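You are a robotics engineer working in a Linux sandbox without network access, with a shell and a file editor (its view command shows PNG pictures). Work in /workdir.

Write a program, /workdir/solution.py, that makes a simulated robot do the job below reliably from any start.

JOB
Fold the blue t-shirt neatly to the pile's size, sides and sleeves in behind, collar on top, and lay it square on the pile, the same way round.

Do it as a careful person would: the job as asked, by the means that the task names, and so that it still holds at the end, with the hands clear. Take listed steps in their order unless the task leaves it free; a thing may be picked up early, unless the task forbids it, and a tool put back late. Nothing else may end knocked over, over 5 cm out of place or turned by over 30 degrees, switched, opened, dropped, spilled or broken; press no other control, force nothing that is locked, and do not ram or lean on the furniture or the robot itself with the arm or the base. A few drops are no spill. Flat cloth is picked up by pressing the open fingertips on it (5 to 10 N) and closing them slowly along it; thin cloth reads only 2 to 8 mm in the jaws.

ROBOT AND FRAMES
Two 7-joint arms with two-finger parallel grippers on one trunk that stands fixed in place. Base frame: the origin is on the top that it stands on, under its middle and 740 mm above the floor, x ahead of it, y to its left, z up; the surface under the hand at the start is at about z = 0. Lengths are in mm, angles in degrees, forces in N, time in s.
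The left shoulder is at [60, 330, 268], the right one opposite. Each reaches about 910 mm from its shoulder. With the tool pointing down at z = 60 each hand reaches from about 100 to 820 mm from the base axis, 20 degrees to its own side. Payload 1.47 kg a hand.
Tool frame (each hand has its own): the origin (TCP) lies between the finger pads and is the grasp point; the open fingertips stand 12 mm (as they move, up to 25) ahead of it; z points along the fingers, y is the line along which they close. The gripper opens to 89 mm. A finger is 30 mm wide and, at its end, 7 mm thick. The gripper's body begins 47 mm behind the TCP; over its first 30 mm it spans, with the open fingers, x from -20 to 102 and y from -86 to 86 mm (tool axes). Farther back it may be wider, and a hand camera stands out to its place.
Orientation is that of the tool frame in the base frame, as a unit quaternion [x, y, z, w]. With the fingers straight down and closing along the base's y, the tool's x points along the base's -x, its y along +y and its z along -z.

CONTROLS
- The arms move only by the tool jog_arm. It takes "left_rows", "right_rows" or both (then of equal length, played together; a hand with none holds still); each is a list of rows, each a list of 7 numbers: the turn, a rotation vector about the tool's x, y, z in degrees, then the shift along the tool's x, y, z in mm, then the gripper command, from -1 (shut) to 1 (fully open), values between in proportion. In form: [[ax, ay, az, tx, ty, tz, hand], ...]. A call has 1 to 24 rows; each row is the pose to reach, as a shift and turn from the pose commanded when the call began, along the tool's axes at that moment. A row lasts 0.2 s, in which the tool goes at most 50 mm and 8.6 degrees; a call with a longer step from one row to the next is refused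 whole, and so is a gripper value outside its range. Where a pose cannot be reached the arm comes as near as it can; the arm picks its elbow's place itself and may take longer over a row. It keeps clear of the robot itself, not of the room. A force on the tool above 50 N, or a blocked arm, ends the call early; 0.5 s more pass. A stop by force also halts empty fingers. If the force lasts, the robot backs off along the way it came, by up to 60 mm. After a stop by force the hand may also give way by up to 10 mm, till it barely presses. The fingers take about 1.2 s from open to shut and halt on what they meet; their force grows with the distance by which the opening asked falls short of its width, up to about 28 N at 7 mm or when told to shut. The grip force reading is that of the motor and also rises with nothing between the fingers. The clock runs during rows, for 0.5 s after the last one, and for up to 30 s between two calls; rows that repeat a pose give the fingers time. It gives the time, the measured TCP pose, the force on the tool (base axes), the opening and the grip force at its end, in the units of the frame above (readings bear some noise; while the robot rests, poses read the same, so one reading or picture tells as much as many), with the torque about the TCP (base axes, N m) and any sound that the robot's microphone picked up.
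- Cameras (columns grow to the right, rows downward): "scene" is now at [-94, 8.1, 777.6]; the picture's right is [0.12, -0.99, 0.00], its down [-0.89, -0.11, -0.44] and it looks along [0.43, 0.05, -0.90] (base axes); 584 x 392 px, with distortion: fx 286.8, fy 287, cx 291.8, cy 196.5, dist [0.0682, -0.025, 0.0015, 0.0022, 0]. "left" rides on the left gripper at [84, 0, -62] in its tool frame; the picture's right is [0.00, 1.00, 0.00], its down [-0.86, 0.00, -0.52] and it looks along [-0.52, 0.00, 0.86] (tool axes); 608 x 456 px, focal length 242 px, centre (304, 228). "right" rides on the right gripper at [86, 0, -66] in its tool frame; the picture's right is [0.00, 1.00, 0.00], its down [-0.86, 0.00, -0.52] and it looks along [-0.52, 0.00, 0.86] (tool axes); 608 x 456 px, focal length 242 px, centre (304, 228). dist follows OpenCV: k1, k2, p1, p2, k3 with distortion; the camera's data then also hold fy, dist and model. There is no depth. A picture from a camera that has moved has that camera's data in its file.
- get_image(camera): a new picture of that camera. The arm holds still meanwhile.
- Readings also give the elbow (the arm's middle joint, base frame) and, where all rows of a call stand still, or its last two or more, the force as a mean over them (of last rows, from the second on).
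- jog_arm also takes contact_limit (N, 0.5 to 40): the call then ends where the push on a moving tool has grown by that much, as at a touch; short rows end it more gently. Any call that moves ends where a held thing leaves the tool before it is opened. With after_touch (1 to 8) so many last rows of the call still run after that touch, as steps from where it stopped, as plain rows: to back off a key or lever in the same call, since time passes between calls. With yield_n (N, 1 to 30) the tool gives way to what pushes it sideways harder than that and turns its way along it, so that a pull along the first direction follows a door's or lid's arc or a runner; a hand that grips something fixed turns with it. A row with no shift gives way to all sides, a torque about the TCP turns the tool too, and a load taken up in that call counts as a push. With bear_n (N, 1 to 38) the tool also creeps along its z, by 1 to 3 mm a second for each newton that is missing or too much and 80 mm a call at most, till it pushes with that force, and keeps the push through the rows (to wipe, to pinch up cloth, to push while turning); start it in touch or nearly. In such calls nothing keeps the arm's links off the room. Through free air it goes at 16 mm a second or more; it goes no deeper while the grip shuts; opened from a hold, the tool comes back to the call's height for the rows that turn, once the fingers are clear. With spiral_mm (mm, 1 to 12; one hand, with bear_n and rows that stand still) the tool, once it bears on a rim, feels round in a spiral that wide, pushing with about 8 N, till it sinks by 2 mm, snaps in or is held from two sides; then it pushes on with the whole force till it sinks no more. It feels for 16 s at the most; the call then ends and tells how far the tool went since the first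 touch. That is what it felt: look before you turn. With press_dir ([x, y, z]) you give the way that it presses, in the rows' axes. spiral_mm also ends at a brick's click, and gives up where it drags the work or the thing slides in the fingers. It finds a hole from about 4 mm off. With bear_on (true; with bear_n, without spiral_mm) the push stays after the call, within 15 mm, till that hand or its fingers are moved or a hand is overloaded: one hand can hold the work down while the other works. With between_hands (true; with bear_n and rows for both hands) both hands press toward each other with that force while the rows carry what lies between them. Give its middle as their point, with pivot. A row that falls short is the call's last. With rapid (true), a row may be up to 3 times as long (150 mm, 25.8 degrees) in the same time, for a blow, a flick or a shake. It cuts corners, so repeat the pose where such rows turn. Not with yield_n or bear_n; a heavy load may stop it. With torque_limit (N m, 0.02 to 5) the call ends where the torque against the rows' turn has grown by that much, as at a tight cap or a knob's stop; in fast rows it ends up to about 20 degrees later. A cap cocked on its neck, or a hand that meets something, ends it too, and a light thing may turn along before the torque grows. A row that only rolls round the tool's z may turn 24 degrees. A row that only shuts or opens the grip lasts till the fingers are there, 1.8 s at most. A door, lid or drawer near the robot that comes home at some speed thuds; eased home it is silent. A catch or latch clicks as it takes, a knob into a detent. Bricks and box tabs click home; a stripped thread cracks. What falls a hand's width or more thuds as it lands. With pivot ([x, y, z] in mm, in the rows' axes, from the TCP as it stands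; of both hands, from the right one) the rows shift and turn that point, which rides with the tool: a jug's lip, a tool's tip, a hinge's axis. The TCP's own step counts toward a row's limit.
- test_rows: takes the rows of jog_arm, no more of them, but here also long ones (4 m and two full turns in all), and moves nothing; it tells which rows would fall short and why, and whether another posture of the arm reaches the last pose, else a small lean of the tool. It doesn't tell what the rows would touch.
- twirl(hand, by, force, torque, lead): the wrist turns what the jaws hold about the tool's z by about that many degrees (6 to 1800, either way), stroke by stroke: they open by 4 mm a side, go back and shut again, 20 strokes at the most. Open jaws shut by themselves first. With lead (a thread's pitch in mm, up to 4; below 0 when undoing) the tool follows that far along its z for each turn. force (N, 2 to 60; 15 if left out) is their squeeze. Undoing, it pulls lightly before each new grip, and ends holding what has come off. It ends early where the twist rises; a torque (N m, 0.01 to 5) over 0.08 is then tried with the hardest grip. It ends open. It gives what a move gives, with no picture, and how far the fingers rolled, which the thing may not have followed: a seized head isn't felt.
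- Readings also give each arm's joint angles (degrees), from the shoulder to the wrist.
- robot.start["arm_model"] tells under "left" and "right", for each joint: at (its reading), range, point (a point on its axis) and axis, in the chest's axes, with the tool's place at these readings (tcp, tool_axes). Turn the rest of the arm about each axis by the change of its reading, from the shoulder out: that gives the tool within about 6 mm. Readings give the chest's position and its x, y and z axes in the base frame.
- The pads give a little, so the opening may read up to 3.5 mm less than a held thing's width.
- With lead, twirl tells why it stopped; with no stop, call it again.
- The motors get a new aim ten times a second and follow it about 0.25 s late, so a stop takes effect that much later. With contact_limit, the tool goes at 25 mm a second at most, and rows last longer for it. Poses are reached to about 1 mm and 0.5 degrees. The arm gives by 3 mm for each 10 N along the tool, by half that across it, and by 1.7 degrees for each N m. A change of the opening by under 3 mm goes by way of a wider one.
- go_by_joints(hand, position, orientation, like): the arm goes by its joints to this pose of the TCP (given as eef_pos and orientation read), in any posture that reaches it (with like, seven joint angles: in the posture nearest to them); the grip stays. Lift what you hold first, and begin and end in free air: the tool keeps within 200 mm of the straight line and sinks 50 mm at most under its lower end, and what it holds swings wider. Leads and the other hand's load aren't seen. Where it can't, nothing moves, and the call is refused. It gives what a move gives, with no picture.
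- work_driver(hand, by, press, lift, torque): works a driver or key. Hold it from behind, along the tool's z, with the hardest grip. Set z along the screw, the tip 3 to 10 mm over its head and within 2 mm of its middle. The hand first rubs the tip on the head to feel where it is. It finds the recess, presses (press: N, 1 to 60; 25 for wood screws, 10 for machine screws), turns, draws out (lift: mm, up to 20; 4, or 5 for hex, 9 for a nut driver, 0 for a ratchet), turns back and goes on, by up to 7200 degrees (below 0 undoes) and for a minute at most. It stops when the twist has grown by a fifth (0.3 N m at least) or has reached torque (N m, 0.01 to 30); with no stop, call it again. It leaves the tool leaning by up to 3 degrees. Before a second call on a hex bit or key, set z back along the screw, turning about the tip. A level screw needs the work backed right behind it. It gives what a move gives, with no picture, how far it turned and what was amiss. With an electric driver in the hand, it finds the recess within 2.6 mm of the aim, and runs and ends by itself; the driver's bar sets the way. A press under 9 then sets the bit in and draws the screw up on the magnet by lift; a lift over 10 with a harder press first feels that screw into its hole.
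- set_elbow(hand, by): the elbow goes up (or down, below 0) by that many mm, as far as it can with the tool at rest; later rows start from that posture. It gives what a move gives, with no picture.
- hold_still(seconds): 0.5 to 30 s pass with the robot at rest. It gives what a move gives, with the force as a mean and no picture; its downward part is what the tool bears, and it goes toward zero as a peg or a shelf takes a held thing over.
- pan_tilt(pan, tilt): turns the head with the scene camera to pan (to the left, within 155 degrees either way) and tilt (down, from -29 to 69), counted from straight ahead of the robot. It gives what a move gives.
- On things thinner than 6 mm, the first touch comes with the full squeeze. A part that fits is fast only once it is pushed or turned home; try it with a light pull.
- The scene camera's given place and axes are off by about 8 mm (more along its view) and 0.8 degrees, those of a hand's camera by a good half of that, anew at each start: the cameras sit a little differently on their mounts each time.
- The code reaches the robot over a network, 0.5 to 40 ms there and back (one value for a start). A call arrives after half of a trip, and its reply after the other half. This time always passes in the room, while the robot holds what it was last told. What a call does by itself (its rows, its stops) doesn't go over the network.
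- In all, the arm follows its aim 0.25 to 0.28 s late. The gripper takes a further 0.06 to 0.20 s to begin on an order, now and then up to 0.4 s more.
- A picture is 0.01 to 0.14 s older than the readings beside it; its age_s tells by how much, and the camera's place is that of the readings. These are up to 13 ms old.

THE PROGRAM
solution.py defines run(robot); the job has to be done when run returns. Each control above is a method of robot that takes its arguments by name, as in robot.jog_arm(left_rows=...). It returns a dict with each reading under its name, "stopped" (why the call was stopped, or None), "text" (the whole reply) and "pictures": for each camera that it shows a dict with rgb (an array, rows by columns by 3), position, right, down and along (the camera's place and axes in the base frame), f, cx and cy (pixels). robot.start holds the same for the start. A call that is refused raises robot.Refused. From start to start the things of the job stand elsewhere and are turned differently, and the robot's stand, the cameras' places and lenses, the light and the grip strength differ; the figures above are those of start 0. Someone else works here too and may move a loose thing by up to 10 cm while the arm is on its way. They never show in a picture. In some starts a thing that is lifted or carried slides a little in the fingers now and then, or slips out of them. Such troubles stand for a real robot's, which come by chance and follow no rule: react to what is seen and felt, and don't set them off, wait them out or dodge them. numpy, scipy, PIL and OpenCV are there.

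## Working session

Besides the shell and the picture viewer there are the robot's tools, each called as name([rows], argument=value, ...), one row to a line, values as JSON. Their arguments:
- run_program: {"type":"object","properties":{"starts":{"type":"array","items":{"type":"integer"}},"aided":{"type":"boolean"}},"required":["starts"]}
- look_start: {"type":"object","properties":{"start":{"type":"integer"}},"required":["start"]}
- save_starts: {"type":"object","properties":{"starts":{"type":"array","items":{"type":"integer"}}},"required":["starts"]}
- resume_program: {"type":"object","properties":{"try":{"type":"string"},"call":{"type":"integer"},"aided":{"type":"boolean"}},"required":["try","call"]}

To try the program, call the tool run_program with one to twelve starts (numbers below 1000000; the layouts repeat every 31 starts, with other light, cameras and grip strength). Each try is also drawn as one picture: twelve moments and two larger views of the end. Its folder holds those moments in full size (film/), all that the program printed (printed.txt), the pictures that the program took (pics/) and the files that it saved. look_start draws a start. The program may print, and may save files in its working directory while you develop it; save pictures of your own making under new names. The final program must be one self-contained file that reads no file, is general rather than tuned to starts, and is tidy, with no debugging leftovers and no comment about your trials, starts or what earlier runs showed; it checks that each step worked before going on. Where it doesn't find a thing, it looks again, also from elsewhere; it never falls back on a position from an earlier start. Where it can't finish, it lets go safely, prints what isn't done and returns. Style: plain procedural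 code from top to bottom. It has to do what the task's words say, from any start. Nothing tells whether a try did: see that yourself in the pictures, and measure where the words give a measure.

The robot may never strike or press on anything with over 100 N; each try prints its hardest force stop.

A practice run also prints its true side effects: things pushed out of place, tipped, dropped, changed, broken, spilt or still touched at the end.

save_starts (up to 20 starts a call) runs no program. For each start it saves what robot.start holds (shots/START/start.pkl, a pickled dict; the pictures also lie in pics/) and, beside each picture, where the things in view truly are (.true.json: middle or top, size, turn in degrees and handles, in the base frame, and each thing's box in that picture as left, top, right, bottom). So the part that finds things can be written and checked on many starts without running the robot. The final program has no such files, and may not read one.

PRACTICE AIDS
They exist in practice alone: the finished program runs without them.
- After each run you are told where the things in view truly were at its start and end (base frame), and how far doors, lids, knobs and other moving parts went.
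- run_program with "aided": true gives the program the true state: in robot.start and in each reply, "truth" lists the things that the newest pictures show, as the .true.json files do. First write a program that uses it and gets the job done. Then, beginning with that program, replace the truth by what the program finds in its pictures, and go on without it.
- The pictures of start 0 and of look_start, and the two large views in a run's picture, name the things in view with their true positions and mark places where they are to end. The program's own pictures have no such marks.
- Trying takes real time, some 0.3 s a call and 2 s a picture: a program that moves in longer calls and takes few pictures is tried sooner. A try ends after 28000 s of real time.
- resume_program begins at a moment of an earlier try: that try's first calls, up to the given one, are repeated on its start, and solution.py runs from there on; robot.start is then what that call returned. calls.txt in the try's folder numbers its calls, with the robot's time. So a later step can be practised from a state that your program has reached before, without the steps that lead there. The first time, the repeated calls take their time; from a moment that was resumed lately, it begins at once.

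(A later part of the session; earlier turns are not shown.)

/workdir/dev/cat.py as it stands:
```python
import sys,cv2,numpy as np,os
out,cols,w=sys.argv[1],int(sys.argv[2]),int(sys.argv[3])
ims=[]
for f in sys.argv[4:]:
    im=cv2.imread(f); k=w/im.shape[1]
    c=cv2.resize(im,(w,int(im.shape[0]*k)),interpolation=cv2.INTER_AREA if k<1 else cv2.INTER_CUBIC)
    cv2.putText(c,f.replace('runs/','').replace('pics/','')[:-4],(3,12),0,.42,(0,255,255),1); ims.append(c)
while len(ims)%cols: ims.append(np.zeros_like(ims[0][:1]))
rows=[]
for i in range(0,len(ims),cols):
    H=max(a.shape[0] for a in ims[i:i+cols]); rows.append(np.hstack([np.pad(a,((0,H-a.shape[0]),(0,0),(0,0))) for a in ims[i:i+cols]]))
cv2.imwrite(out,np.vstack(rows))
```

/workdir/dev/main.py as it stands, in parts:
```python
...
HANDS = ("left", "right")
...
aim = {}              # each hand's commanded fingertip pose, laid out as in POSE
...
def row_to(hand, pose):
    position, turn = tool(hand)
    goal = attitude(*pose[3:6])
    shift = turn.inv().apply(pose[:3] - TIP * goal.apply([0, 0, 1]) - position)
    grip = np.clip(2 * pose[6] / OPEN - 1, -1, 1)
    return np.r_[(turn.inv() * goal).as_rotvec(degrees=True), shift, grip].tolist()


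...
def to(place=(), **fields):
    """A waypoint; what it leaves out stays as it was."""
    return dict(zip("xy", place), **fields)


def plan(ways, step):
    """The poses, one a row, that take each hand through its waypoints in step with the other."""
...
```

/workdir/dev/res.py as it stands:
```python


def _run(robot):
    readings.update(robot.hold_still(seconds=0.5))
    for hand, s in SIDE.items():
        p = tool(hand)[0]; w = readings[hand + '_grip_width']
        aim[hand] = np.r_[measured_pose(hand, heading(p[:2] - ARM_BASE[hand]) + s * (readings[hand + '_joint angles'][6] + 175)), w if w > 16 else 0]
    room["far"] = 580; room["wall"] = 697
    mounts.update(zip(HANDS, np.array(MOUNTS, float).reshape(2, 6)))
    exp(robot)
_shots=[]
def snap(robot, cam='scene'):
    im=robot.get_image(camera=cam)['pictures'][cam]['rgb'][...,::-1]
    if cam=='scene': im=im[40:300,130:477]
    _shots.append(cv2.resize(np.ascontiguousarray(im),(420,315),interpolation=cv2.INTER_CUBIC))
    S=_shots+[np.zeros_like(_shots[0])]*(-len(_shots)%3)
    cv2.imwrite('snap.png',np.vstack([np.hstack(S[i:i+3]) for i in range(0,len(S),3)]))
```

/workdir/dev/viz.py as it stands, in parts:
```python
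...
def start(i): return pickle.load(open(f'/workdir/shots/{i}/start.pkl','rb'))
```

run_program(starts=[112,113,114,115,116,117,118,119,120,121,122,123])

```text
start 112: the program ran to its end; ended at 289 s after 150 calls; force stops 0; side effects: none; picture: runs/040_start112/film.png
truly, at the start (base frame, mm): blue t-shirt middle [276.0, 41.0, 2.0], its own corners (two of the hem, then the upper outer ends) [[29.0, 99.0, 2.0], [147.0, -178.0, 2.0], [460.0, -131.0, 3.0], [278.0, 292.0, 3.0]], the middle of its top edge [442.0, 112.0, 2.0], 100% lying open; folded blue t-shirt middle [237.0, 483.0, 51.0], turned -90.0 degrees; folded blue t-shirt middle [238.0, 478.0, 10.0], turned -91.0 degrees; safety goggles middle [334.0, 855.0, 247.0], turned -90.0 degrees
truly, at the end (base frame, mm): blue t-shirt middle [228.0, 486.0, 76.0], its own corners (two of the hem, then the upper outer ends) [[300.0, 526.0, 70.0], [296.0, 416.0, 66.0], [239.0, 515.0, 66.0], [252.0, 450.0, 79.0]], the middle of its top edge [324.0, 490.0, 63.0], 27% lying open; folded blue t-shirt middle [237.0, 483.0, 51.0], turned -90.0 degrees; folded blue t-shirt middle [232.0, 484.0, 30.0], turned -89.0 degrees; folded blue t-shirt middle [238.0, 478.0, 10.0], turned -91.0 degrees
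The shirt is folded and lies on the pile.

start 113: the program ran to its end; ended at 241 s after 134 calls; force stops 0; side effects: none; picture: runs/040_start113/film.png
truly, at the start (base frame, mm): blue t-shirt middle [275.0, -44.0, 2.0], its own corners (two of the hem, then the upper outer ends) [[34.0, 36.0, 2.0], [128.0, -250.0, 2.0], [443.0, -231.0, 3.0], [300.0, 207.0, 3.0]], the middle of its top edge [447.0, 12.0, 2.0], 100% lying open; folded blue t-shirt middle [287.0, 383.0, 51.0], turned -90.0 degrees; folded blue t-shirt middle [282.0, 384.0, 30.0], turned -89.0 degrees; folded blue t-shirt middle [288.0, 378.0, 10.0], turned -91.0 degrees
truly, at the end (base frame, mm): blue t-shirt middle [275.0, 384.0, 75.0], its own corners (two of the hem, then the upper outer ends) [[345.0, 414.0, 70.0], [346.0, 332.0, 72.0], [294.0, 406.0, 66.0], [291.0, 358.0, 71.0]], the middle of its top edge [366.0, 389.0, 63.0], 27% lying open; folded blue t-shirt middle [287.0, 383.0, 51.0], turned -90.0 degrees; folded blue t-shirt middle [282.0, 384.0, 30.0], turned -89.0 degrees; folded blue t-shirt middle [288.0, 378.0, 10.0], turned -91.0 degrees
The shirt is folded and lies on the pile.

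start 114: the program ran to its end; ended at 277 s after 148 calls; force stops 0; side effects: none; picture: runs/040_start114/film.png
truly, at the start (base frame, mm): blue t-shirt middle [278.0, -74.0, 2.0], its own corners (two of the hem, then the upper outer ends) [[137.0, 138.0, 2.0], [35.0, -145.0, 2.0], [295.0, -324.0, 3.0], [452.0, 108.0, 3.0]], the middle of its top edge [448.0, -135.0, 2.0], 100% lying open; folded blue t-shirt middle [287.0, 383.0, 51.0], turned -90.0 degrees; folded blue t-shirt middle [282.0, 384.0, 30.0], turned -89.0 degrees; folded blue t-shirt middle [288.0, 378.0, 10.0], turned -91.0 degrees
truly, at the end (base frame, mm): blue t-shirt middle [273.0, 384.0, 75.0], its own corners (two of the hem, then the upper outer ends) [[343.0, 423.0, 69.0], [346.0, 361.0, 70.0], [295.0, 413.0, 68.0], [293.0, 356.0, 74.0]], the middle of its top edge [369.0, 384.0, 69.0], 26% lying open; folded blue t-shirt middle [287.0, 383.0, 51.0], turned -90.0 degrees; folded blue t-shirt middle [282.0, 384.0, 30.0], turned -89.0 degrees; folded blue t-shirt middle [288.0, 378.0, 10.0], turned -91.0 degrees
The shirt is folded and lies on the pile.

start 115: the program ran to its end; ended at 283 s after 148 calls; force stops 0; side effects: none; picture: runs/040_start115/film.png
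truly, at the start (base frame, mm): blue t-shirt middle [333.0, -36.0, 2.0], its own corners (two of the hem, then the upper outer ends) [[159.0, 150.0, 2.0], [104.0, -146.0, 2.0], [390.0, -281.0, 3.0], [474.0, 172.0, 3.0]], the middle of its top edge [510.0, -69.0, 2.0], 100% lying open; folded blue t-shirt middle [287.0, 383.0, 51.0], turned -90.0 degrees; folded blue t-shirt middle [282.0, 384.0, 30.0], turned -89.0 degrees; folded blue t-shirt middle [288.0, 378.0, 10.0], turned -91.0 degrees
truly, at the end (base frame, mm): blue t-shirt middle [275.0, 386.0, 75.0], its own corners (two of the hem, then the upper outer ends) [[351.0, 425.0, 70.0], [341.0, 339.0, 71.0], [282.0, 417.0, 66.0], [297.0, 344.0, 74.0]], the middle of its top edge [372.0, 393.0, 66.0], 27% lying open; folded blue t-shirt middle [287.0, 383.0, 51.0], turned -90.0 degrees; folded blue t-shirt middle [282.0, 384.0, 30.0], turned -89.0 degrees; folded blue t-shirt middle [288.0, 378.0, 10.0], turned -91.0 degrees
The shirt is folded and lies on the pile.

start 116: the program ran to its end; ended at 276 s after 148 calls; force stops 0; side effects: none; picture: runs/040_start116/film.png
truly, at the start (base frame, mm): blue t-shirt middle [285.0, -28.0, 2.0], its own corners (two of the hem, then the upper outer ends) [[48.0, 63.0, 2.0], [128.0, -227.0, 2.0], [444.0, -223.0, 3.0], [322.0, 221.0, 3.0]], the middle of its top edge [459.0, 20.0, 2.0], 100% lying open; folded blue t-shirt middle [287.0, 383.0, 51.0], turned -90.0 degrees; folded blue t-shirt middle [282.0, 384.0, 30.0], turned -89.0 degrees; folded blue t-shirt middle [288.0, 378.0, 10.0], turned -91.0 degrees
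truly, at the end (base frame, mm): blue t-shirt middle [277.0, 385.0, 77.0], its own corners (two of the hem, then the upper outer ends) [[346.0, 411.0, 71.0], [327.0, 358.0, 69.0], [306.0, 408.0, 69.0], [303.0, 344.0, 76.0]], the middle of its top edge [367.0, 387.0, 63.0], 25% lying open; folded blue t-shirt middle [287.0, 383.0, 51.0], turned -90.0 degrees; folded blue t-shirt middle [282.0, 383.0, 30.0], turned -89.0 degrees; folded blue t-shirt middle [288.0, 378.0, 10.0], turned -91.0 degrees
The shirt is folded and lies on the pile.

start 117: the program ran to its end; ended at 281 s after 147 calls; force stops 0; side effects: none; picture: runs/040_start117/film.png
truly, at the start (base frame, mm): blue t-shirt middle [291.0, -56.0, 2.0], its own corners (two of the hem, then the upper outer ends) [[156.0, 160.0, 2.0], [46.0, -120.0, 3.0], [301.0, -307.0, 3.0], [470.0, 121.0, 3.0]], the middle of its top edge [459.0, -122.0, 2.0], 100% lying open; folded blue t-shirt middle [287.0, 383.0, 51.0], turned -90.0 degrees; folded blue t-shirt middle [282.0, 384.0, 30.0], turned -89.0 degrees; folded blue t-shirt middle [288.0, 378.0, 10.0], turned -91.0 degrees
truly, at the end (base frame, mm): blue t-shirt middle [277.0, 386.0, 77.0], its own corners (two of the hem, then the upper outer ends) [[353.0, 424.0, 72.0], [342.0, 359.0, 70.0], [295.0, 423.0, 74.0], [292.0, 351.0, 84.0]], the middle of its top edge [368.0, 392.0, 63.0], 25% lying open; folded blue t-shirt middle [287.0, 383.0, 51.0], turned -90.0 degrees; folded blue t-shirt middle [282.0, 384.0, 30.0], turned -89.0 degrees; folded blue t-shirt middle [288.0, 378.0, 10.0], turned -91.0 degrees
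The shirt is folded and lies on the pile.

start 118: the program ran to its end; ended at 246 s after 132 calls; force stops 0; side effects: none; picture: runs/040_start118/film.png
truly, at the start (base frame, mm): blue t-shirt middle [301.0, -89.0, 2.0], its own corners (two of the hem, then the upper outer ends) [[166.0, 126.0, 2.0], [56.0, -154.0, 2.0], [311.0, -340.0, 3.0], [480.0, 88.0, 3.0]], the middle of its top edge [469.0, -155.0, 2.0], 100% lying open; folded blue t-shirt middle [287.0, 333.0, 51.0], turned -90.0 degrees; folded blue t-shirt middle [282.0, 334.0, 30.0], turned -89.0 degrees; folded blue t-shirt middle [288.0, 328.0, 10.0], turned -91.0 degrees
truly, at the end (base frame, mm): blue t-shirt middle [274.0, 333.0, 76.0], its own corners (two of the hem, then the upper outer ends) [[342.0, 361.0, 71.0], [326.0, 305.0, 69.0], [291.0, 354.0, 67.0], [289.0, 311.0, 74.0]], the middle of its top edge [366.0, 337.0, 63.0], 27% lying open; folded blue t-shirt middle [287.0, 333.0, 51.0], turned -90.0 degrees; folded blue t-shirt middle [282.0, 334.0, 30.0], turned -89.0 degrees; folded blue t-shirt middle [288.0, 328.0, 10.0], turned -91.0 degrees
The shirt is folded and lies on the pile.

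start 119: the program ran to its end; ended at 277 s after 147 calls; force stops 0; side effects: none; picture: runs/040_start119/film.png
truly, at the start (base frame, mm): blue t-shirt middle [292.0, -28.0, 2.0], its own corners (two of the hem, then the upper outer ends) [[125.0, 164.0, 2.0], [59.0, -130.0, 3.0], [340.0, -275.0, 3.0], [441.0, 174.0, 3.0]], the middle of its top edge [467.0, -68.0, 2.0], 100% lying open; folded blue t-shirt middle [287.0, 383.0, 51.0], turned -90.0 degrees; folded blue t-shirt middle [282.0, 384.0, 30.0], turned -89.0 degrees; folded blue t-shirt middle [288.0, 378.0, 10.0], turned -91.0 degrees
truly, at the end (base frame, mm): blue t-shirt middle [277.0, 384.0, 76.0], its own corners (two of the hem, then the upper outer ends) [[347.0, 417.0, 69.0], [341.0, 348.0, 69.0], [300.0, 417.0, 70.0], [284.0, 351.0, 78.0]], the middle of its top edge [374.0, 387.0, 63.0], 26% lying open; folded blue t-shirt middle [287.0, 383.0, 51.0], turned -90.0 degrees; folded blue t-shirt middle [282.0, 384.0, 30.0], turned -89.0 degrees; folded blue t-shirt middle [288.0, 378.0, 10.0], turned -91.0 degrees
The shirt is folded and lies on the pile.

start 120: the program ran to its end; ended at 278 s after 147 calls; force stops 0; side effects: none; picture: runs/040_start120/film.png
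truly, at the start (base frame, mm): blue t-shirt middle [257.0, -5.0, 2.0], its own corners (two of the hem, then the upper outer ends) [[32.0, 114.0, 2.0], [76.0, -184.0, 3.0], [390.0, -218.0, 3.0], [323.0, 237.0, 3.0]], the middle of its top edge [435.0, 21.0, 2.0], 100% lying open; folded blue t-shirt middle [287.0, 383.0, 51.0], turned -90.0 degrees; folded blue t-shirt middle [282.0, 384.0, 30.0], turned -89.0 degrees; folded blue t-shirt middle [288.0, 378.0, 10.0], turned -91.0 degrees
truly, at the end (base frame, mm): blue t-shirt middle [273.0, 384.0, 74.0], its own corners (two of the hem, then the upper outer ends) [[344.0, 418.0, 70.0], [328.0, 351.0, 71.0], [291.0, 408.0, 68.0], [298.0, 350.0, 74.0]], the middle of its top edge [366.0, 383.0, 63.0], 27% lying open; folded blue t-shirt middle [287.0, 383.0, 51.0], turned -90.0 degrees; folded blue t-shirt middle [282.0, 384.0, 30.0], turned -89.0 degrees; folded blue t-shirt middle [288.0, 378.0, 10.0], turned -91.0 degrees
The shirt is folded and lies on the pile.

start 121: the program ran to its end; ended at 245 s after 134 calls; force stops 0; side effects: none; picture: runs/040_start121/film.png
truly, at the start (base frame, mm): blue t-shirt middle [252.0, -63.0, 2.0], its own corners (two of the hem, then the upper outer ends) [[69.0, 115.0, 2.0], [28.0, -184.0, 3.0], [320.0, -305.0, 3.0], [383.0, 151.0, 3.0]], the middle of its top edge [430.0, -87.0, 2.0], 100% lying open; folded blue t-shirt middle [287.0, 383.0, 51.0], turned -90.0 degrees; folded blue t-shirt middle [282.0, 384.0, 30.0], turned -89.0 degrees; folded blue t-shirt middle [288.0, 378.0, 10.0], turned -91.0 degrees
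truly, at the end (base frame, mm): blue t-shirt middle [281.0, 381.0, 76.0], its own corners (two of the hem, then the upper outer ends) [[352.0, 436.0, 69.0], [349.0, 344.0, 70.0], [288.0, 404.0, 74.0], [291.0, 349.0, 76.0]], the middle of its top edge [376.0, 388.0, 63.0], 28% lying open; folded blue t-shirt middle [287.0, 383.0, 51.0], turned -90.0 degrees; folded blue t-shirt middle [282.0, 384.0, 30.0], turned -89.0 degrees; folded blue t-shirt middle [288.0, 378.0, 10.0], turned -91.0 degrees
The shirt is folded and lies on the pile.

start 122: the program ran to its end; ended at 313 s after 162 calls; force stops 0; side effects: none; picture: runs/040_start122/film.png
truly, at the start (base frame, mm): blue t-shirt middle [312.0, -59.0, 2.0], its own corners (two of the hem, then the upper outer ends) [[68.0, 10.0, 2.0], [173.0, -272.0, 3.0], [487.0, -240.0, 3.0], [327.0, 192.0, 3.0]], the middle of its top edge [481.0, 3.0, 2.0], 100% lying open; folded blue t-shirt middle [287.0, 383.0, 51.0], turned -90.0 degrees; folded blue t-shirt middle [282.0, 384.0, 30.0], turned -89.0 degrees; folded blue t-shirt middle [288.0, 378.0, 10.0], turned -91.0 degrees
truly, at the end (base frame, mm): blue t-shirt middle [274.0, 386.0, 73.0], its own corners (two of the hem, then the upper outer ends) [[361.0, 423.0, 70.0], [345.0, 347.0, 70.0], [289.0, 415.0, 70.0], [282.0, 346.0, 75.0]], the middle of its top edge [371.0, 386.0, 63.0], 28% lying open; folded blue t-shirt middle [287.0, 383.0, 51.0], turned -90.0 degrees; folded blue t-shirt middle [282.0, 383.0, 30.0], turned -89.0 degrees; folded blue t-shirt middle [288.0, 378.0, 10.0], turned -91.0 degrees
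The shirt is folded and lies on the pile.

start 123: the program ran to its end; ended at 281 s after 147 calls; force stops 0; side effects: none; picture: runs/040_start123/film.png
truly, at the start (base frame, mm): blue t-shirt middle [289.0, -40.0, 2.0], its own corners (two of the hem, then the upper outer ends) [[152.0, 174.0, 2.0], [44.0, -107.0, 2.0], [302.0, -291.0, 3.0], [466.0, 139.0, 3.0]], the middle of its top edge [458.0, -104.0, 2.0], 100% lying open; folded blue t-shirt middle [287.0, 383.0, 51.0], turned -90.0 degrees; folded blue t-shirt middle [282.0, 384.0, 30.0], turned -89.0 degrees; folded blue t-shirt middle [288.0, 378.0, 10.0], turned -91.0 degrees
truly, at the end (base frame, mm): blue t-shirt middle [275.0, 385.0, 75.0], its own corners (two of the hem, then the upper outer ends) [[348.0, 418.0, 72.0], [350.0, 352.0, 71.0], [298.0, 421.0, 70.0], [279.0, 352.0, 73.0]], the middle of its top edge [373.0, 384.0, 63.0], 26% lying open; folded blue t-shirt middle [287.0, 383.0, 51.0], turned -90.0 degrees; folded blue t-shirt middle [282.0, 384.0, 30.0], turned -89.0 degrees; folded blue t-shirt middle [288.0, 378.0, 10.0], turned -91.0 degrees
The shirt is folded and lies on the pile.
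```

```bash
cd /workdir && python dev/fin2.py 040; grep -il 'stop' runs/040_*/calls.txt; grep -i 'stop' runs/040_start122/calls.txt | cut -c1-260; cmp solution.py dev/main.py && echo same
```

```text
040_start112 pile [194 176] end [187 191] offset [3 3] turn 2.5
040_start113 pile [186 168] end [181 174] offset [-3  3] turn 0.7
040_start114 pile [191 173] end [193 169] offset [-3  3] turn 0.5
040_start115 pile [187 170] end [186 180] offset [ 0 -1] turn -1.1
040_start116 pile [192 174] end [186 177] offset [-1  3] turn -1.4
040_start117 pile [190 173] end [183 174] offset [-1  4] turn -1.3
040_start118 pile [194 176] end [190 199] offset [0 6] turn 0.3
040_start119 pile [191 173] end [190 177] offset [4 1] turn 0.0
040_start120 pile [185 169] end [189 172] offset [-2  6] turn 0.0
040_start121 pile [196 179] end [189 199] offset [5 1] turn 3.0
040_start122 pile [191 173] end [196 183] offset [0 1] turn -2.8
040_start123 pile [189 172] end [189 171] offset [-2  2] turn -0.7
same
```

View /workdir/m1.png

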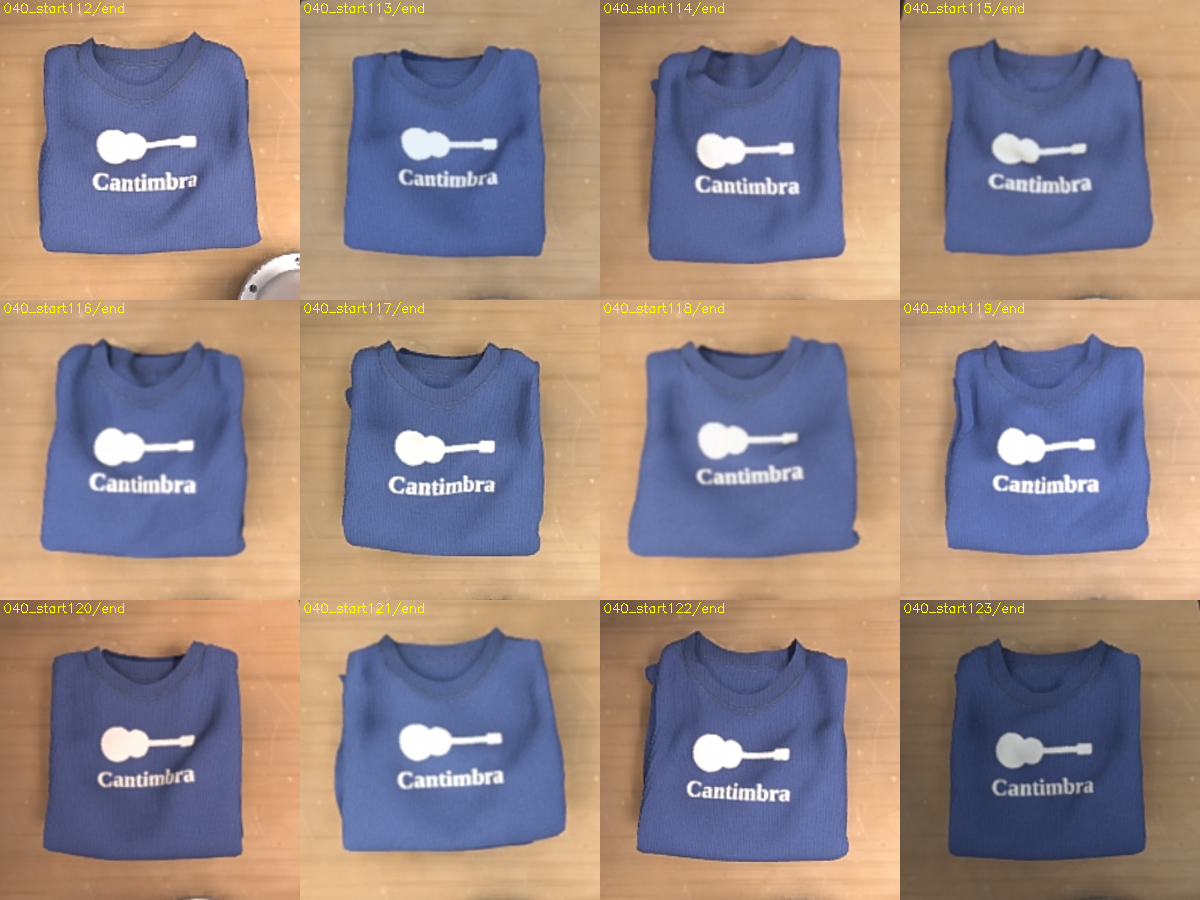

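View /workdir/runs/040_start122/film.png

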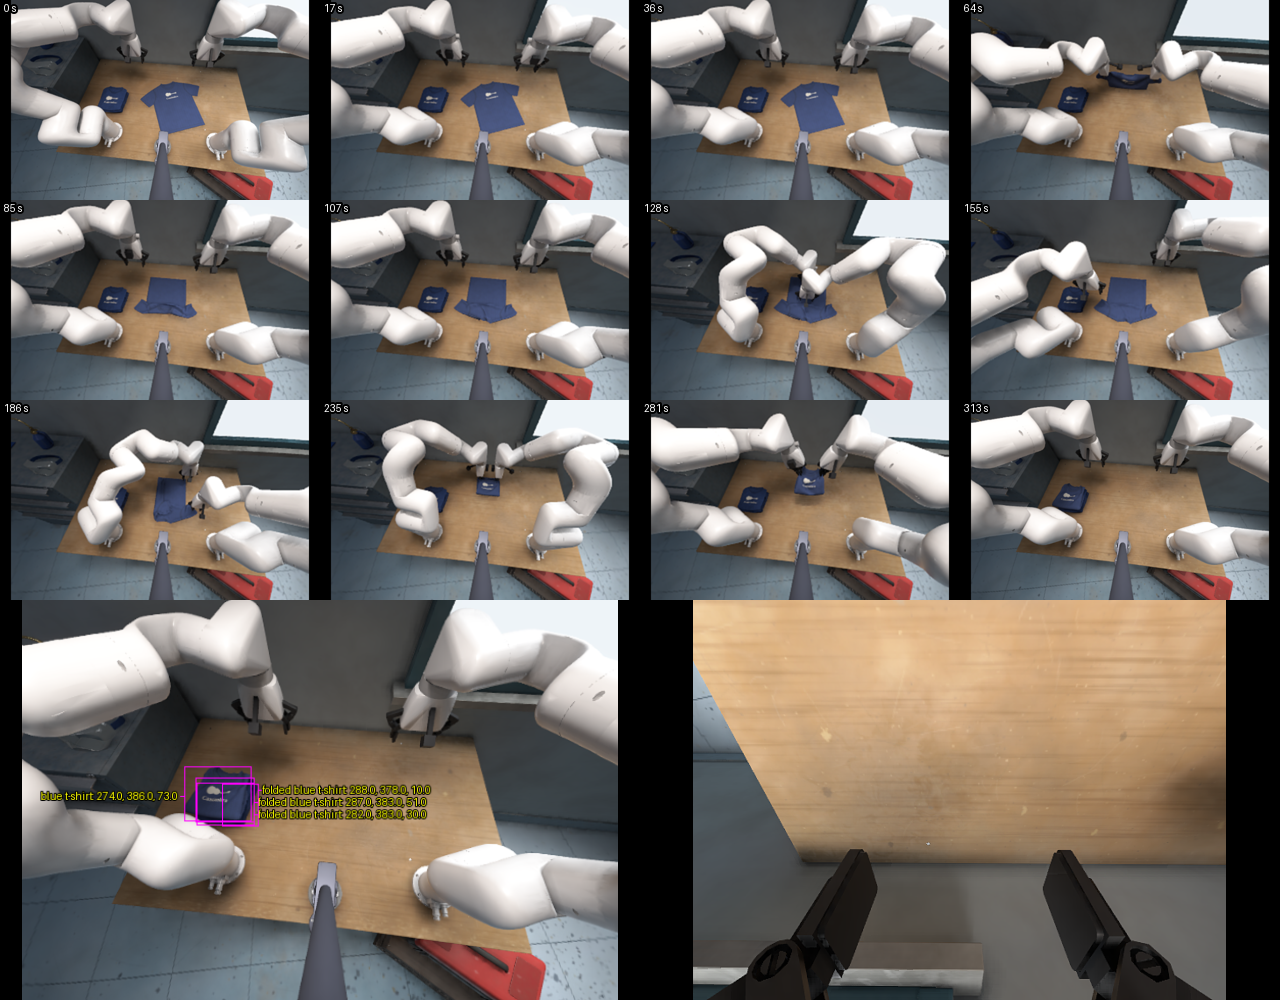

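run_program(starts=[124,125,126,127,128,129,130,131,134,135,141,143])

```text
start 124: the program ran to its end; ended at 278 s after 148 calls; force stops 0; side effects: none; picture: runs/041_start124/film.png
truly, at the start (base frame, mm): blue t-shirt middle [307.0, -30.0, 2.0], its own corners (two of the hem, then the upper outer ends) [[95.0, 112.0, 2.0], [109.0, -189.0, 2.0], [418.0, -255.0, 3.0], [398.0, 205.0, 3.0]], the middle of its top edge [487.0, -22.0, 2.0], 100% lying open; folded blue t-shirt middle [287.0, 383.0, 51.0], turned -90.0 degrees; folded blue t-shirt middle [282.0, 384.0, 30.0], turned -89.0 degrees; folded blue t-shirt middle [288.0, 378.0, 10.0], turned -91.0 degrees
truly, at the end (base frame, mm): blue t-shirt middle [275.0, 386.0, 75.0], its own corners (two of the hem, then the upper outer ends) [[349.0, 418.0, 71.0], [348.0, 345.0, 71.0], [281.0, 414.0, 67.0], [301.0, 350.0, 72.0]], the middle of its top edge [373.0, 383.0, 63.0], 27% lying open; folded blue t-shirt middle [287.0, 383.0, 51.0], turned -90.0 degrees; folded blue t-shirt middle [282.0, 384.0, 30.0], turned -89.0 degrees; folded blue t-shirt middle [288.0, 378.0, 10.0], turned -91.0 degrees
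The shirt is folded and lies on the pile.

start 125: the program ran to its end; ended at 280 s after 147 calls; force stops 0; side effects: none; picture: runs/041_start125/film.png
truly, at the start (base frame, mm): blue t-shirt middle [316.0, -35.0, 2.0], its own corners (two of the hem, then the upper outer ends) [[94.0, 89.0, 2.0], [131.0, -210.0, 3.0], [444.0, -251.0, 3.0], [387.0, 205.0, 3.0]], the middle of its top edge [495.0, -13.0, 2.0], 100% lying open; folded blue t-shirt middle [287.0, 383.0, 51.0], turned -90.0 degrees; folded blue t-shirt middle [282.0, 384.0, 30.0], turned -89.0 degrees; folded blue t-shirt middle [288.0, 378.0, 10.0], turned -91.0 degrees
truly, at the end (base frame, mm): blue t-shirt middle [279.0, 386.0, 76.0], its own corners (two of the hem, then the upper outer ends) [[341.0, 421.0, 69.0], [342.0, 351.0, 69.0], [292.0, 417.0, 70.0], [296.0, 353.0, 76.0]], the middle of its top edge [369.0, 392.0, 63.0], 26% lying open; folded blue t-shirt middle [287.0, 383.0, 51.0], turned -90.0 degrees; folded blue t-shirt middle [282.0, 384.0, 30.0], turned -89.0 degrees; folded blue t-shirt middle [288.0, 378.0, 10.0], turned -91.0 degrees
The shirt is folded and lies on the pile.

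start 126: the program ran to its end; ended at 285 s after 148 calls; force stops 0; side effects: none; picture: runs/041_start126/film.png
truly, at the start (base frame, mm): blue t-shirt middle [260.0, -2.0, 2.0], its own corners (two of the hem, then the upper outer ends) [[52.0, 145.0, 2.0], [58.0, -156.0, 2.0], [365.0, -230.0, 3.0], [357.0, 230.0, 3.0]], the middle of its top edge [440.0, 1.0, 2.0], 100% lying open; folded blue t-shirt middle [287.0, 383.0, 51.0], turned -90.0 degrees; folded blue t-shirt middle [282.0, 384.0, 30.0], turned -89.0 degrees; folded blue t-shirt middle [288.0, 378.0, 10.0], turned -91.0 degrees
truly, at the end (base frame, mm): blue t-shirt middle [278.0, 380.0, 74.0], its own corners (two of the hem, then the upper outer ends) [[357.0, 424.0, 71.0], [351.0, 340.0, 71.0], [298.0, 410.0, 69.0], [298.0, 346.0, 72.0]], the middle of its top edge [374.0, 385.0, 63.0], 28% lying open; folded blue t-shirt middle [287.0, 383.0, 51.0], turned -90.0 degrees; folded blue t-shirt middle [282.0, 384.0, 30.0], turned -89.0 degrees; folded blue t-shirt middle [288.0, 378.0, 10.0], turned -91.0 degrees
The shirt is folded and lies on the pile.

start 127: the program ran to its end; ended at 281 s after 148 calls; force stops 0; side effects: none; picture: runs/041_start127/film.png
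truly, at the start (base frame, mm): blue t-shirt middle [328.0, -22.0, 2.0], its own corners (two of the hem, then the upper outer ends) [[153.0, 163.0, 2.0], [99.0, -133.0, 2.0], [385.0, -266.0, 3.0], [469.0, 186.0, 3.0]], the middle of its top edge [505.0, -54.0, 2.0], 100% lying open; folded blue t-shirt middle [287.0, 383.0, 51.0], turned -90.0 degrees; folded blue t-shirt middle [282.0, 384.0, 30.0], turned -89.0 degrees; folded blue t-shirt middle [288.0, 378.0, 10.0], turned -91.0 degrees
truly, at the end (base frame, mm): blue t-shirt middle [277.0, 382.0, 75.0], its own corners (two of the hem, then the upper outer ends) [[348.0, 428.0, 72.0], [346.0, 344.0, 70.0], [308.0, 417.0, 70.0], [304.0, 347.0, 76.0]], the middle of its top edge [369.0, 387.0, 63.0], 28% lying open; folded blue t-shirt middle [287.0, 383.0, 51.0], turned -90.0 degrees; folded blue t-shirt middle [282.0, 384.0, 30.0], turned -89.0 degrees; folded blue t-shirt middle [288.0, 378.0, 10.0], turned -91.0 degrees
The shirt is folded and lies on the pile.

start 128: the program ran to its end; ended at 285 s after 148 calls; force stops 0; side effects: none; picture: runs/041_start128/film.png
truly, at the start (base frame, mm): blue t-shirt middle [254.0, -27.0, 2.0], its own corners (two of the hem, then the upper outer ends) [[35.0, 103.0, 2.0], [65.0, -196.0, 2.0], [377.0, -246.0, 3.0], [332.0, 212.0, 3.0]], the middle of its top edge [433.0, -9.0, 2.0], 100% lying open; folded blue t-shirt middle [287.0, 383.0, 51.0], turned -90.0 degrees; folded blue t-shirt middle [282.0, 384.0, 30.0], turned -89.0 degrees; folded blue t-shirt middle [288.0, 378.0, 10.0], turned -91.0 degrees
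truly, at the end (base frame, mm): blue t-shirt middle [277.0, 381.0, 74.0], its own corners (two of the hem, then the upper outer ends) [[351.0, 417.0, 70.0], [343.0, 344.0, 69.0], [304.0, 412.0, 68.0], [299.0, 341.0, 73.0]], the middle of its top edge [371.0, 386.0, 63.0], 27% lying open; folded blue t-shirt middle [287.0, 383.0, 51.0], turned -90.0 degrees; folded blue t-shirt middle [282.0, 384.0, 30.0], turned -89.0 degrees; folded blue t-shirt middle [288.0, 378.0, 10.0], turned -91.0 degrees
The shirt is folded and lies on the pile.

start 129: the program ran to its end; ended at 284 s after 149 calls; force stops 0; side effects: none; picture: runs/041_start129/film.png
truly, at the start (base frame, mm): blue t-shirt middle [323.0, -63.0, 2.0], its own corners (two of the hem, then the upper outer ends) [[100.0, 60.0, 2.0], [139.0, -239.0, 3.0], [452.0, -279.0, 3.0], [394.0, 178.0, 3.0]], the middle of its top edge [501.0, -41.0, 2.0], 100% lying open; folded blue t-shirt middle [287.0, 383.0, 51.0], turned -90.0 degrees; folded blue t-shirt middle [282.0, 384.0, 30.0], turned -89.0 degrees; folded blue t-shirt middle [288.0, 378.0, 10.0], turned -91.0 degrees
truly, at the end (base frame, mm): blue t-shirt middle [279.0, 385.0, 77.0], its own corners (two of the hem, then the upper outer ends) [[340.0, 424.0, 69.0], [343.0, 352.0, 70.0], [297.0, 437.0, 77.0], [288.0, 349.0, 82.0]], the middle of its top edge [366.0, 391.0, 63.0], 25% lying open; folded blue t-shirt middle [287.0, 383.0, 51.0], turned -90.0 degrees; folded blue t-shirt middle [282.0, 384.0, 30.0], turned -89.0 degrees; folded blue t-shirt middle [288.0, 378.0, 10.0], turned -91.0 degrees
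The shirt is folded and lies on the pile.

start 130: the program ran to its end; ended at 282 s after 149 calls; force stops 0; side effects: none; picture: runs/041_start130/film.png
truly, at the start (base frame, mm): blue t-shirt middle [302.0, -44.0, 2.0], its own corners (two of the hem, then the upper outer ends) [[55.0, 13.0, 2.0], [174.0, -264.0, 2.0], [486.0, -215.0, 3.0], [304.0, 207.0, 3.0]], the middle of its top edge [468.0, 27.0, 2.0], 100% lying open; folded blue t-shirt middle [287.0, 383.0, 51.0], turned -90.0 degrees; folded blue t-shirt middle [282.0, 384.0, 30.0], turned -89.0 degrees; folded blue t-shirt middle [288.0, 378.0, 10.0], turned -91.0 degrees
truly, at the end (base frame, mm): blue t-shirt middle [276.0, 385.0, 75.0], its own corners (two of the hem, then the upper outer ends) [[355.0, 435.0, 68.0], [345.0, 349.0, 70.0], [302.0, 412.0, 66.0], [284.0, 351.0, 74.0]], the middle of its top edge [370.0, 383.0, 64.0], 27% lying open; folded blue t-shirt middle [287.0, 383.0, 51.0], turned -90.0 degrees; folded blue t-shirt middle [282.0, 384.0, 30.0], turned -89.0 degrees; folded blue t-shirt middle [288.0, 378.0, 10.0], turned -91.0 degrees
Trouble in smooth_collar: the right hand fell short of its aim
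The shirt is folded and lies on the pile.

start 131: the program ran to its end; ended at 292 s after 148 calls; force stops 0; side effects: none; picture: runs/041_start131/film.png
truly, at the start (base frame, mm): blue t-shirt middle [315.0, 63.0, 2.0], its own corners (two of the hem, then the upper outer ends) [[83.0, 169.0, 2.0], [145.0, -126.0, 2.0], [460.0, -142.0, 3.0], [367.0, 309.0, 3.0]], the middle of its top edge [491.0, 99.0, 2.0], 100% lying open; folded blue t-shirt middle [287.0, 483.0, 51.0], turned -90.0 degrees; folded blue t-shirt middle [282.0, 484.0, 30.0], turned -89.0 degrees; folded blue t-shirt middle [288.0, 478.0, 10.0], turned -91.0 degrees
truly, at the end (base frame, mm): blue t-shirt middle [275.0, 487.0, 75.0], its own corners (two of the hem, then the upper outer ends) [[347.0, 519.0, 71.0], [340.0, 450.0, 69.0], [288.0, 497.0, 65.0], [292.0, 451.0, 73.0]], the middle of its top edge [374.0, 491.0, 63.0], 27% lying open; folded blue t-shirt middle [287.0, 483.0, 51.0], turned -90.0 degrees; folded blue t-shirt middle [282.0, 484.0, 30.0], turned -89.0 degrees; folded blue t-shirt middle [288.0, 478.0, 10.0], turned -91.0 degrees
The shirt is folded and lies on the pile.

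start 134: the program ran to its end; ended at 293 s after 148 calls; force stops 0; side effects: none; picture: runs/041_start134/film.png
truly, at the start (base frame, mm): blue t-shirt middle [260.0, 80.0, 2.0], its own corners (two of the hem, then the upper outer ends) [[60.0, 237.0, 2.0], [50.0, -63.0, 3.0], [353.0, -154.0, 3.0], [369.0, 306.0, 3.0]], the middle of its top edge [440.0, 74.0, 2.0], 100% lying open; folded blue t-shirt middle [287.0, 483.0, 51.0], turned -90.0 degrees; folded blue t-shirt middle [282.0, 484.0, 30.0], turned -89.0 degrees; folded blue t-shirt middle [288.0, 478.0, 10.0], turned -91.0 degrees; safety goggles middle [384.0, 855.0, 247.0], turned -90.0 degrees
truly, at the end (base frame, mm): blue t-shirt middle [278.0, 484.0, 75.0], its own corners (two of the hem, then the upper outer ends) [[353.0, 524.0, 69.0], [344.0, 446.0, 69.0], [289.0, 516.0, 77.0], [302.0, 451.0, 76.0]], the middle of its top edge [374.0, 491.0, 63.0], 27% lying open; folded blue t-shirt middle [287.0, 483.0, 51.0], turned -90.0 degrees; folded blue t-shirt middle [282.0, 484.0, 30.0], turned -89.0 degrees; folded blue t-shirt middle [288.0, 478.0, 10.0], turned -91.0 degrees
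The shirt is folded and lies on the pile.

start 135: the program ran to its end; ended at 289 s after 148 calls; force stops 0; side effects: none; picture: runs/041_start135/film.png
truly, at the start (base frame, mm): blue t-shirt middle [315.0, -101.0, 2.0], its own corners (two of the hem, then the upper outer ends) [[121.0, 63.0, 2.0], [100.0, -237.0, 2.0], [399.0, -338.0, 3.0], [432.0, 121.0, 3.0]], the middle of its top edge [494.0, -114.0, 2.0], 100% lying open; folded blue t-shirt middle [287.0, 333.0, 51.0], turned -90.0 degrees; folded blue t-shirt middle [282.0, 334.0, 30.0], turned -89.0 degrees; folded blue t-shirt middle [288.0, 328.0, 10.0], turned -91.0 degrees
truly, at the end (base frame, mm): blue t-shirt middle [276.0, 331.0, 75.0], its own corners (two of the hem, then the upper outer ends) [[344.0, 371.0, 70.0], [344.0, 297.0, 70.0], [295.0, 375.0, 77.0], [300.0, 292.0, 78.0]], the middle of its top edge [366.0, 336.0, 65.0], 26% lying open; folded blue t-shirt middle [287.0, 333.0, 51.0], turned -90.0 degrees; folded blue t-shirt middle [282.0, 334.0, 30.0], turned -89.0 degrees; folded blue t-shirt middle [288.0, 328.0, 10.0], turned -91.0 degrees
The shirt is folded and lies on the pile.

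start 141: the program ran to its end; ended at 287 s after 148 calls; force stops 0; side effects: none; picture: runs/041_start141/film.png
truly, at the start (base frame, mm): blue t-shirt middle [306.0, 59.0, 2.0], its own corners (two of the hem, then the upper outer ends) [[68.0, 147.0, 2.0], [151.0, -142.0, 2.0], [467.0, -134.0, 3.0], [340.0, 308.0, 3.0]], the middle of its top edge [480.0, 109.0, 2.0], 100% lying open; folded blue t-shirt middle [287.0, 483.0, 51.0], turned -90.0 degrees; folded blue t-shirt middle [282.0, 484.0, 30.0], turned -89.0 degrees; folded blue t-shirt middle [288.0, 478.0, 10.0], turned -91.0 degrees
truly, at the end (base frame, mm): blue t-shirt middle [275.0, 482.0, 74.0], its own corners (two of the hem, then the upper outer ends) [[346.0, 517.0, 70.0], [347.0, 445.0, 69.0], [291.0, 516.0, 66.0], [290.0, 446.0, 73.0]], the middle of its top edge [374.0, 485.0, 63.0], 27% lying open; folded blue t-shirt middle [287.0, 483.0, 51.0], turned -90.0 degrees; folded blue t-shirt middle [282.0, 484.0, 30.0], turned -89.0 degrees; folded blue t-shirt middle [288.0, 478.0, 10.0], turned -91.0 degrees
The shirt is folded and lies on the pile.

start 143: the program ran to its end; ended at 316 s after 170 calls; force stops 0; side effects: none; picture: runs/041_start143/film.png
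truly, at the start (base frame, mm): blue t-shirt middle [276.0, 41.0, 2.0], its own corners (two of the hem, then the upper outer ends) [[29.0, 99.0, 2.0], [147.0, -178.0, 2.0], [460.0, -131.0, 3.0], [278.0, 292.0, 3.0]], the middle of its top edge [442.0, 112.0, 2.0], 100% lying open; folded blue t-shirt middle [237.0, 483.0, 51.0], turned -90.0 degrees; folded blue t-shirt middle [238.0, 478.0, 10.0], turned -91.0 degrees; safety goggles middle [334.0, 855.0, 247.0], turned -90.0 degrees
truly, at the end (base frame, mm): blue t-shirt middle [272.0, 289.0, 19.0], its own corners (two of the hem, then the upper outer ends) [[341.0, 329.0, 11.0], [322.0, 259.0, 10.0], [284.0, 321.0, 12.0], [286.0, 254.0, 22.0]], the middle of its top edge [355.0, 308.0, 3.0], 24% lying open; folded blue t-shirt middle [237.0, 483.0, 51.0], turned -90.0 degrees; folded blue t-shirt middle [232.0, 484.0, 30.0], turned -89.0 degrees; folded blue t-shirt middle [238.0, 478.0, 10.0], turned -91.0 degrees
Trouble in lay_on_pile: the left hand fell short of its aim
Not done: the shirt is not to be seen on the table
```

```bash
cd /workdir && python dev/fin2.py 041 2>&1 | tail -13; ls runs/041_start143; tail -42 runs/041_start143/calls.txt | cut -c1-330
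```

```text
041_start124 pile [189 171] end [187 178] offset [0 2] turn -2.5
041_start125 pile [192 175] end [182 184] offset [3 6] turn 4.0
041_start126 pile [192 174] end [191 180] offset [ 0 -2] turn -0.0
041_start127 pile [185 168] end [180 182] offset [-2  2] turn 3.7
041_start128 pile [193 175] end [194 178] offset [-2 -2] turn 0.0
041_start129 pile [196 178] end [187 188] offset [2 5] turn 6.6
041_start130 pile [187 170] end [181 173] offset [-1  4] turn 0.0
041_start131 pile [193 174] end [192 178] offset [-1  7] turn -0.2
041_start134 pile [192 174] end [186 184] offset [ 2 -2] turn -1.4
041_start135 pile [194 176] end [190 181] offset [-2  0] turn 6.2
041_start141 pile [190 173] end [192 177] offset [-1  2] turn 2.4
041_start143 pile [156 179] end [184 359] offset [-34  63] turn -4.8
calls.txt
end.png
film
film.png
pics
printed.txt
solution.py
129 252.0 s get_image
130 252.8 s jog_arm
131 253.9 s jog_arm
132 255.8 s jog_arm
133 259.5 s jog_arm
134 262.2 s jog_arm
135 263.4 s jog_arm
136 267.6 s jog_arm
137 269.0 s jog_arm
138 269.7 s jog_arm
139 272.8 s jog_arm
140 276.7 s go_by_joints
141 279.2 s go_by_joints
142 280.7 s jog_arm
143 280.7 s get_image
144 282.2 s jog_arm
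145 282.2 s get_image
146 287.8 s jog_arm
147 287.8 s get_image
148 289.1 s jog_arm
149 289.1 s get_image
150 294.8 s jog_arm
151 294.8 s get_image
152 296.3 s jog_arm
153 296.3 s get_image
154 301.8 s jog_arm
155 303.3 s go_by_joints
156 304.1 s go_by_joints
157 305.5 s jog_arm
158 305.5 s get_image
159 305.5 s get_image
160 307.3 s jog_arm
161 308.0 s go_by_joints
162 308.7 s go_by_joints
163 310.2 s jog_arm
164 310.2 s get_image
165 310.3 s get_image
166 311.8 s jog_arm
167 312.6 s jog_arm
168 314.4 s jog_arm
169 315.1 s go_by_joints
170 315.8 s go_by_joints
```

View /workdir/runs/041_start143/film.png

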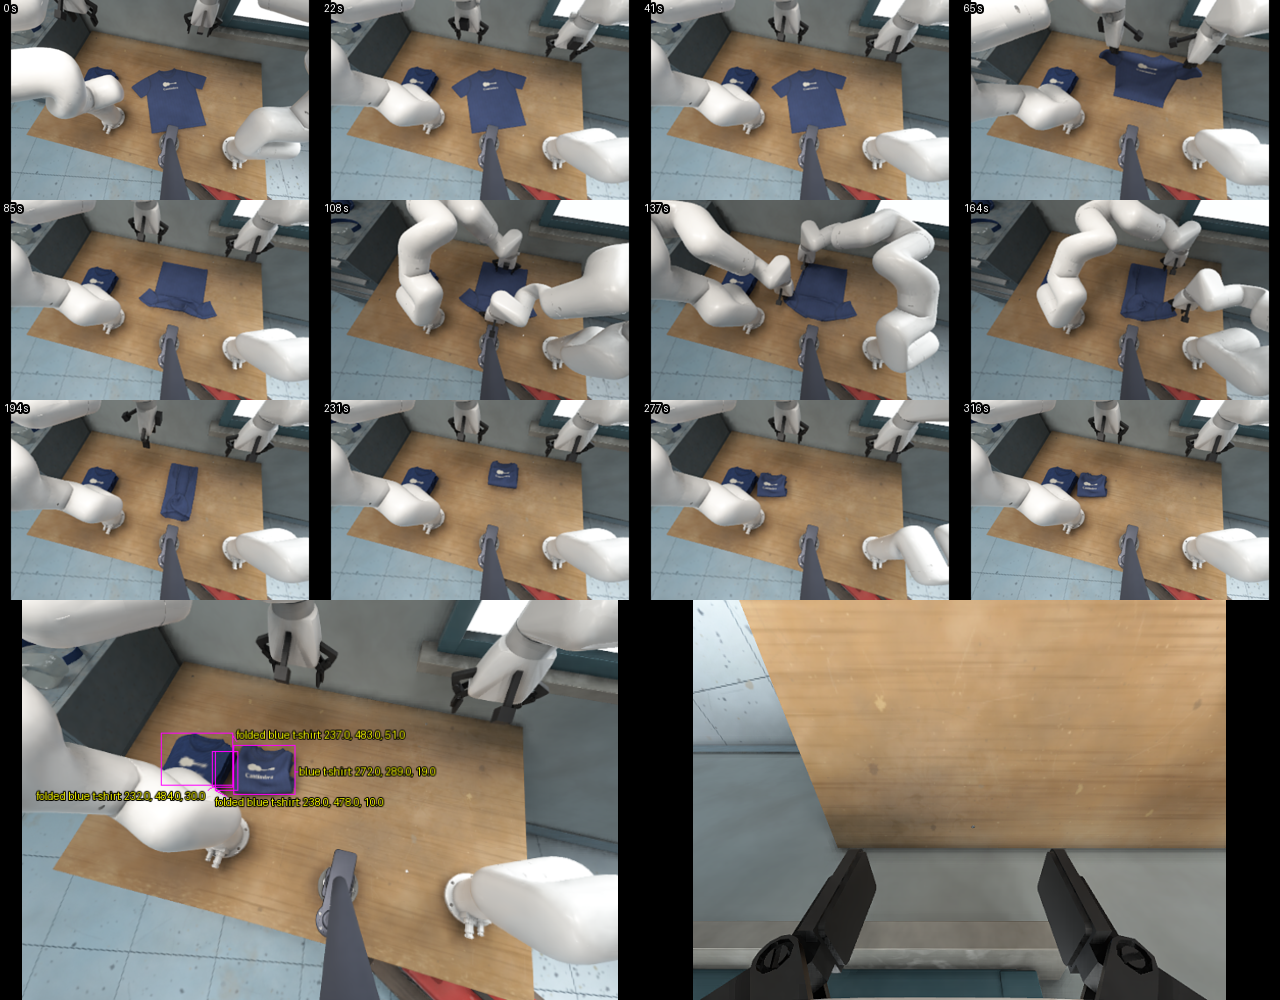

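```bash
cd /workdir && cp solution.py dev/final_v7.py && cat > solution.py <<'EOF'
def run(robot):
    print(robot.start["text"])
EOF
grep -n "" runs/041_start130/calls.txt | sed -n 40,66p
```

```text
40:40 78.3 s go_by_joints
41:41 79.7 s jog_arm
42:42 79.8 s get_image
43:43 79.8 s get_image
44:44 81.8 s jog_arm
45:45 86.0 s go_by_joints
46:46 86.8 s go_by_joints
47:47 90.1 s jog_arm
48:48 91.4 s jog_arm
49:49 94.3 s jog_arm
50:50 102.4 s jog_arm
51:51 103.2 s jog_arm
52:52 104.5 s jog_arm
53:53 108.0 s jog_arm
54:54 110.9 s jog_arm
55:55 115.1 s go_by_joints
56:56 116.0 s go_by_joints
57:57 117.6 s jog_arm
58:58 117.7 s get_image
59:59 117.7 s get_image
60:60 120.4 s jog_arm
61:61 121.2 s go_by_joints
62:62 121.9 s go_by_joints
63:63 123.5 s jog_arm
64:64 126.4 s jog_arm
65:65 126.4 s get_image
66:66 126.5 s get_image
```

resume_program(try="041_start143", call=134)

```text
start 143: the program ran to its end; ended at 262 s after 0 calls; force stops 0; side effects: shop tee is still touched; picture: runs/042_start143/film.png
truly, at the start (base frame, mm): blue t-shirt middle [276.0, 41.0, 2.0], its own corners (two of the hem, then the upper outer ends) [[29.0, 99.0, 2.0], [147.0, -178.0, 2.0], [460.0, -131.0, 3.0], [278.0, 292.0, 3.0]], the middle of its top edge [442.0, 112.0, 2.0], 100% lying open; folded blue t-shirt middle [237.0, 483.0, 51.0], turned -90.0 degrees; folded blue t-shirt middle [238.0, 478.0, 10.0], turned -91.0 degrees; safety goggles middle [334.0, 855.0, 247.0], turned -90.0 degrees
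truly, at the end (base frame, mm): blue t-shirt middle [254.0, 249.0, 225.0], its own corners (two of the hem, then the upper outer ends) [[313.0, 291.0, 221.0], [306.0, 209.0, 224.0], [258.0, 277.0, 223.0], [261.0, 215.0, 240.0]], the middle of its top edge [331.0, 259.0, 209.0], 18% lying open; folded blue t-shirt middle [237.0, 483.0, 51.0], turned -90.0 degrees; folded blue t-shirt middle [232.0, 484.0, 30.0], turned -89.0 degrees; folded blue t-shirt middle [238.0, 478.0, 10.0], turned -91.0 degrees
time_s: 262.2
left_eef_pos: [292.0, 317.8, 268.2]
left_orientation: [0.977, 0.021, -0.14, 0.156]
left_contact_force: [-0.2, 0.0, -0.4]
left_torque: [0.02, 0.0, -0.01]
left_grip_width: 5.9
left_finger_force: 18.3
left_joint angles: [24.3, -39.2, -28.6, 140.4, 1.5, 90.2, 6.0]
left_elbow: [-65.7, 417.3, 522.7]
right_eef_pos: [296.3, 180.3, 268.1]
right_orientation: [-0.018, 0.963, 0.227, -0.145]
right_contact_force: [-0.2, -0.4, -0.2]
right_torque: [-0.05, -0.08, 0.03]
right_grip_width: 6.3
right_finger_force: 20.9
right_joint angles: [165.6, -29.0, -98.7, 109.3, -1.7, 49.9, -119.7]
right_elbow: [219.3, -317.6, 519.7]
left joints allow a turn about the tool's z of: [260.0, -240.0]
right joints allow a turn about the tool's z of: [300.0, -90.0]
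chest position: [0.1, -0.1, 268.2]
chest axes: [[1.0, 0.0, 0.0], [0.0, 1.0, 0.0], [0.0, 0.0, 1.0]]
head pan, tilt: [13.8, 67.2]
```

```bash
cd /workdir && cat > dev/x1.py <<'EOF'
MOUNTS=[0]*12
def exp(robot):
    print({h:np.round(aim[h]).tolist() for h in HANDS})
    print(robot.start.get('arm_model',{}).get('left','')) if 0 else 0
    u={h:aim[h][1]-(aim['left'][1]+aim['right'][1])/2 for h in HANDS}
    yaw={'left':180,'right':0}; roll={'left':-18,'right':32}
    y0=(aim['left'][1]+aim['right'][1])/2
    for name,via in (('straight',None),('bowed340',340),('bowed360',360),('bowed380',380)):
        ways={}
        for h in HANDS:
            fin=to((232,483+u[h]),z=245,yaw=yaw[h],pitch=-31,roll=roll[h])
            ways[h]=([dict(fin,x=via,y=y0+0.6*(483-y0)+u[h])] if via else [])+[fin]
        tr=plan(ways,28)
        r=robot.test_rows(**{h+'_rows':[row_to(h,p) for p in tr[h]] for h in HANDS})
        print(name,len(tr['left']),r['text'][:700])
EOF
cat dev/main.py dev/wrap.py dev/res.py dev/x1.py > solution.py
```

```text
(no output)
```

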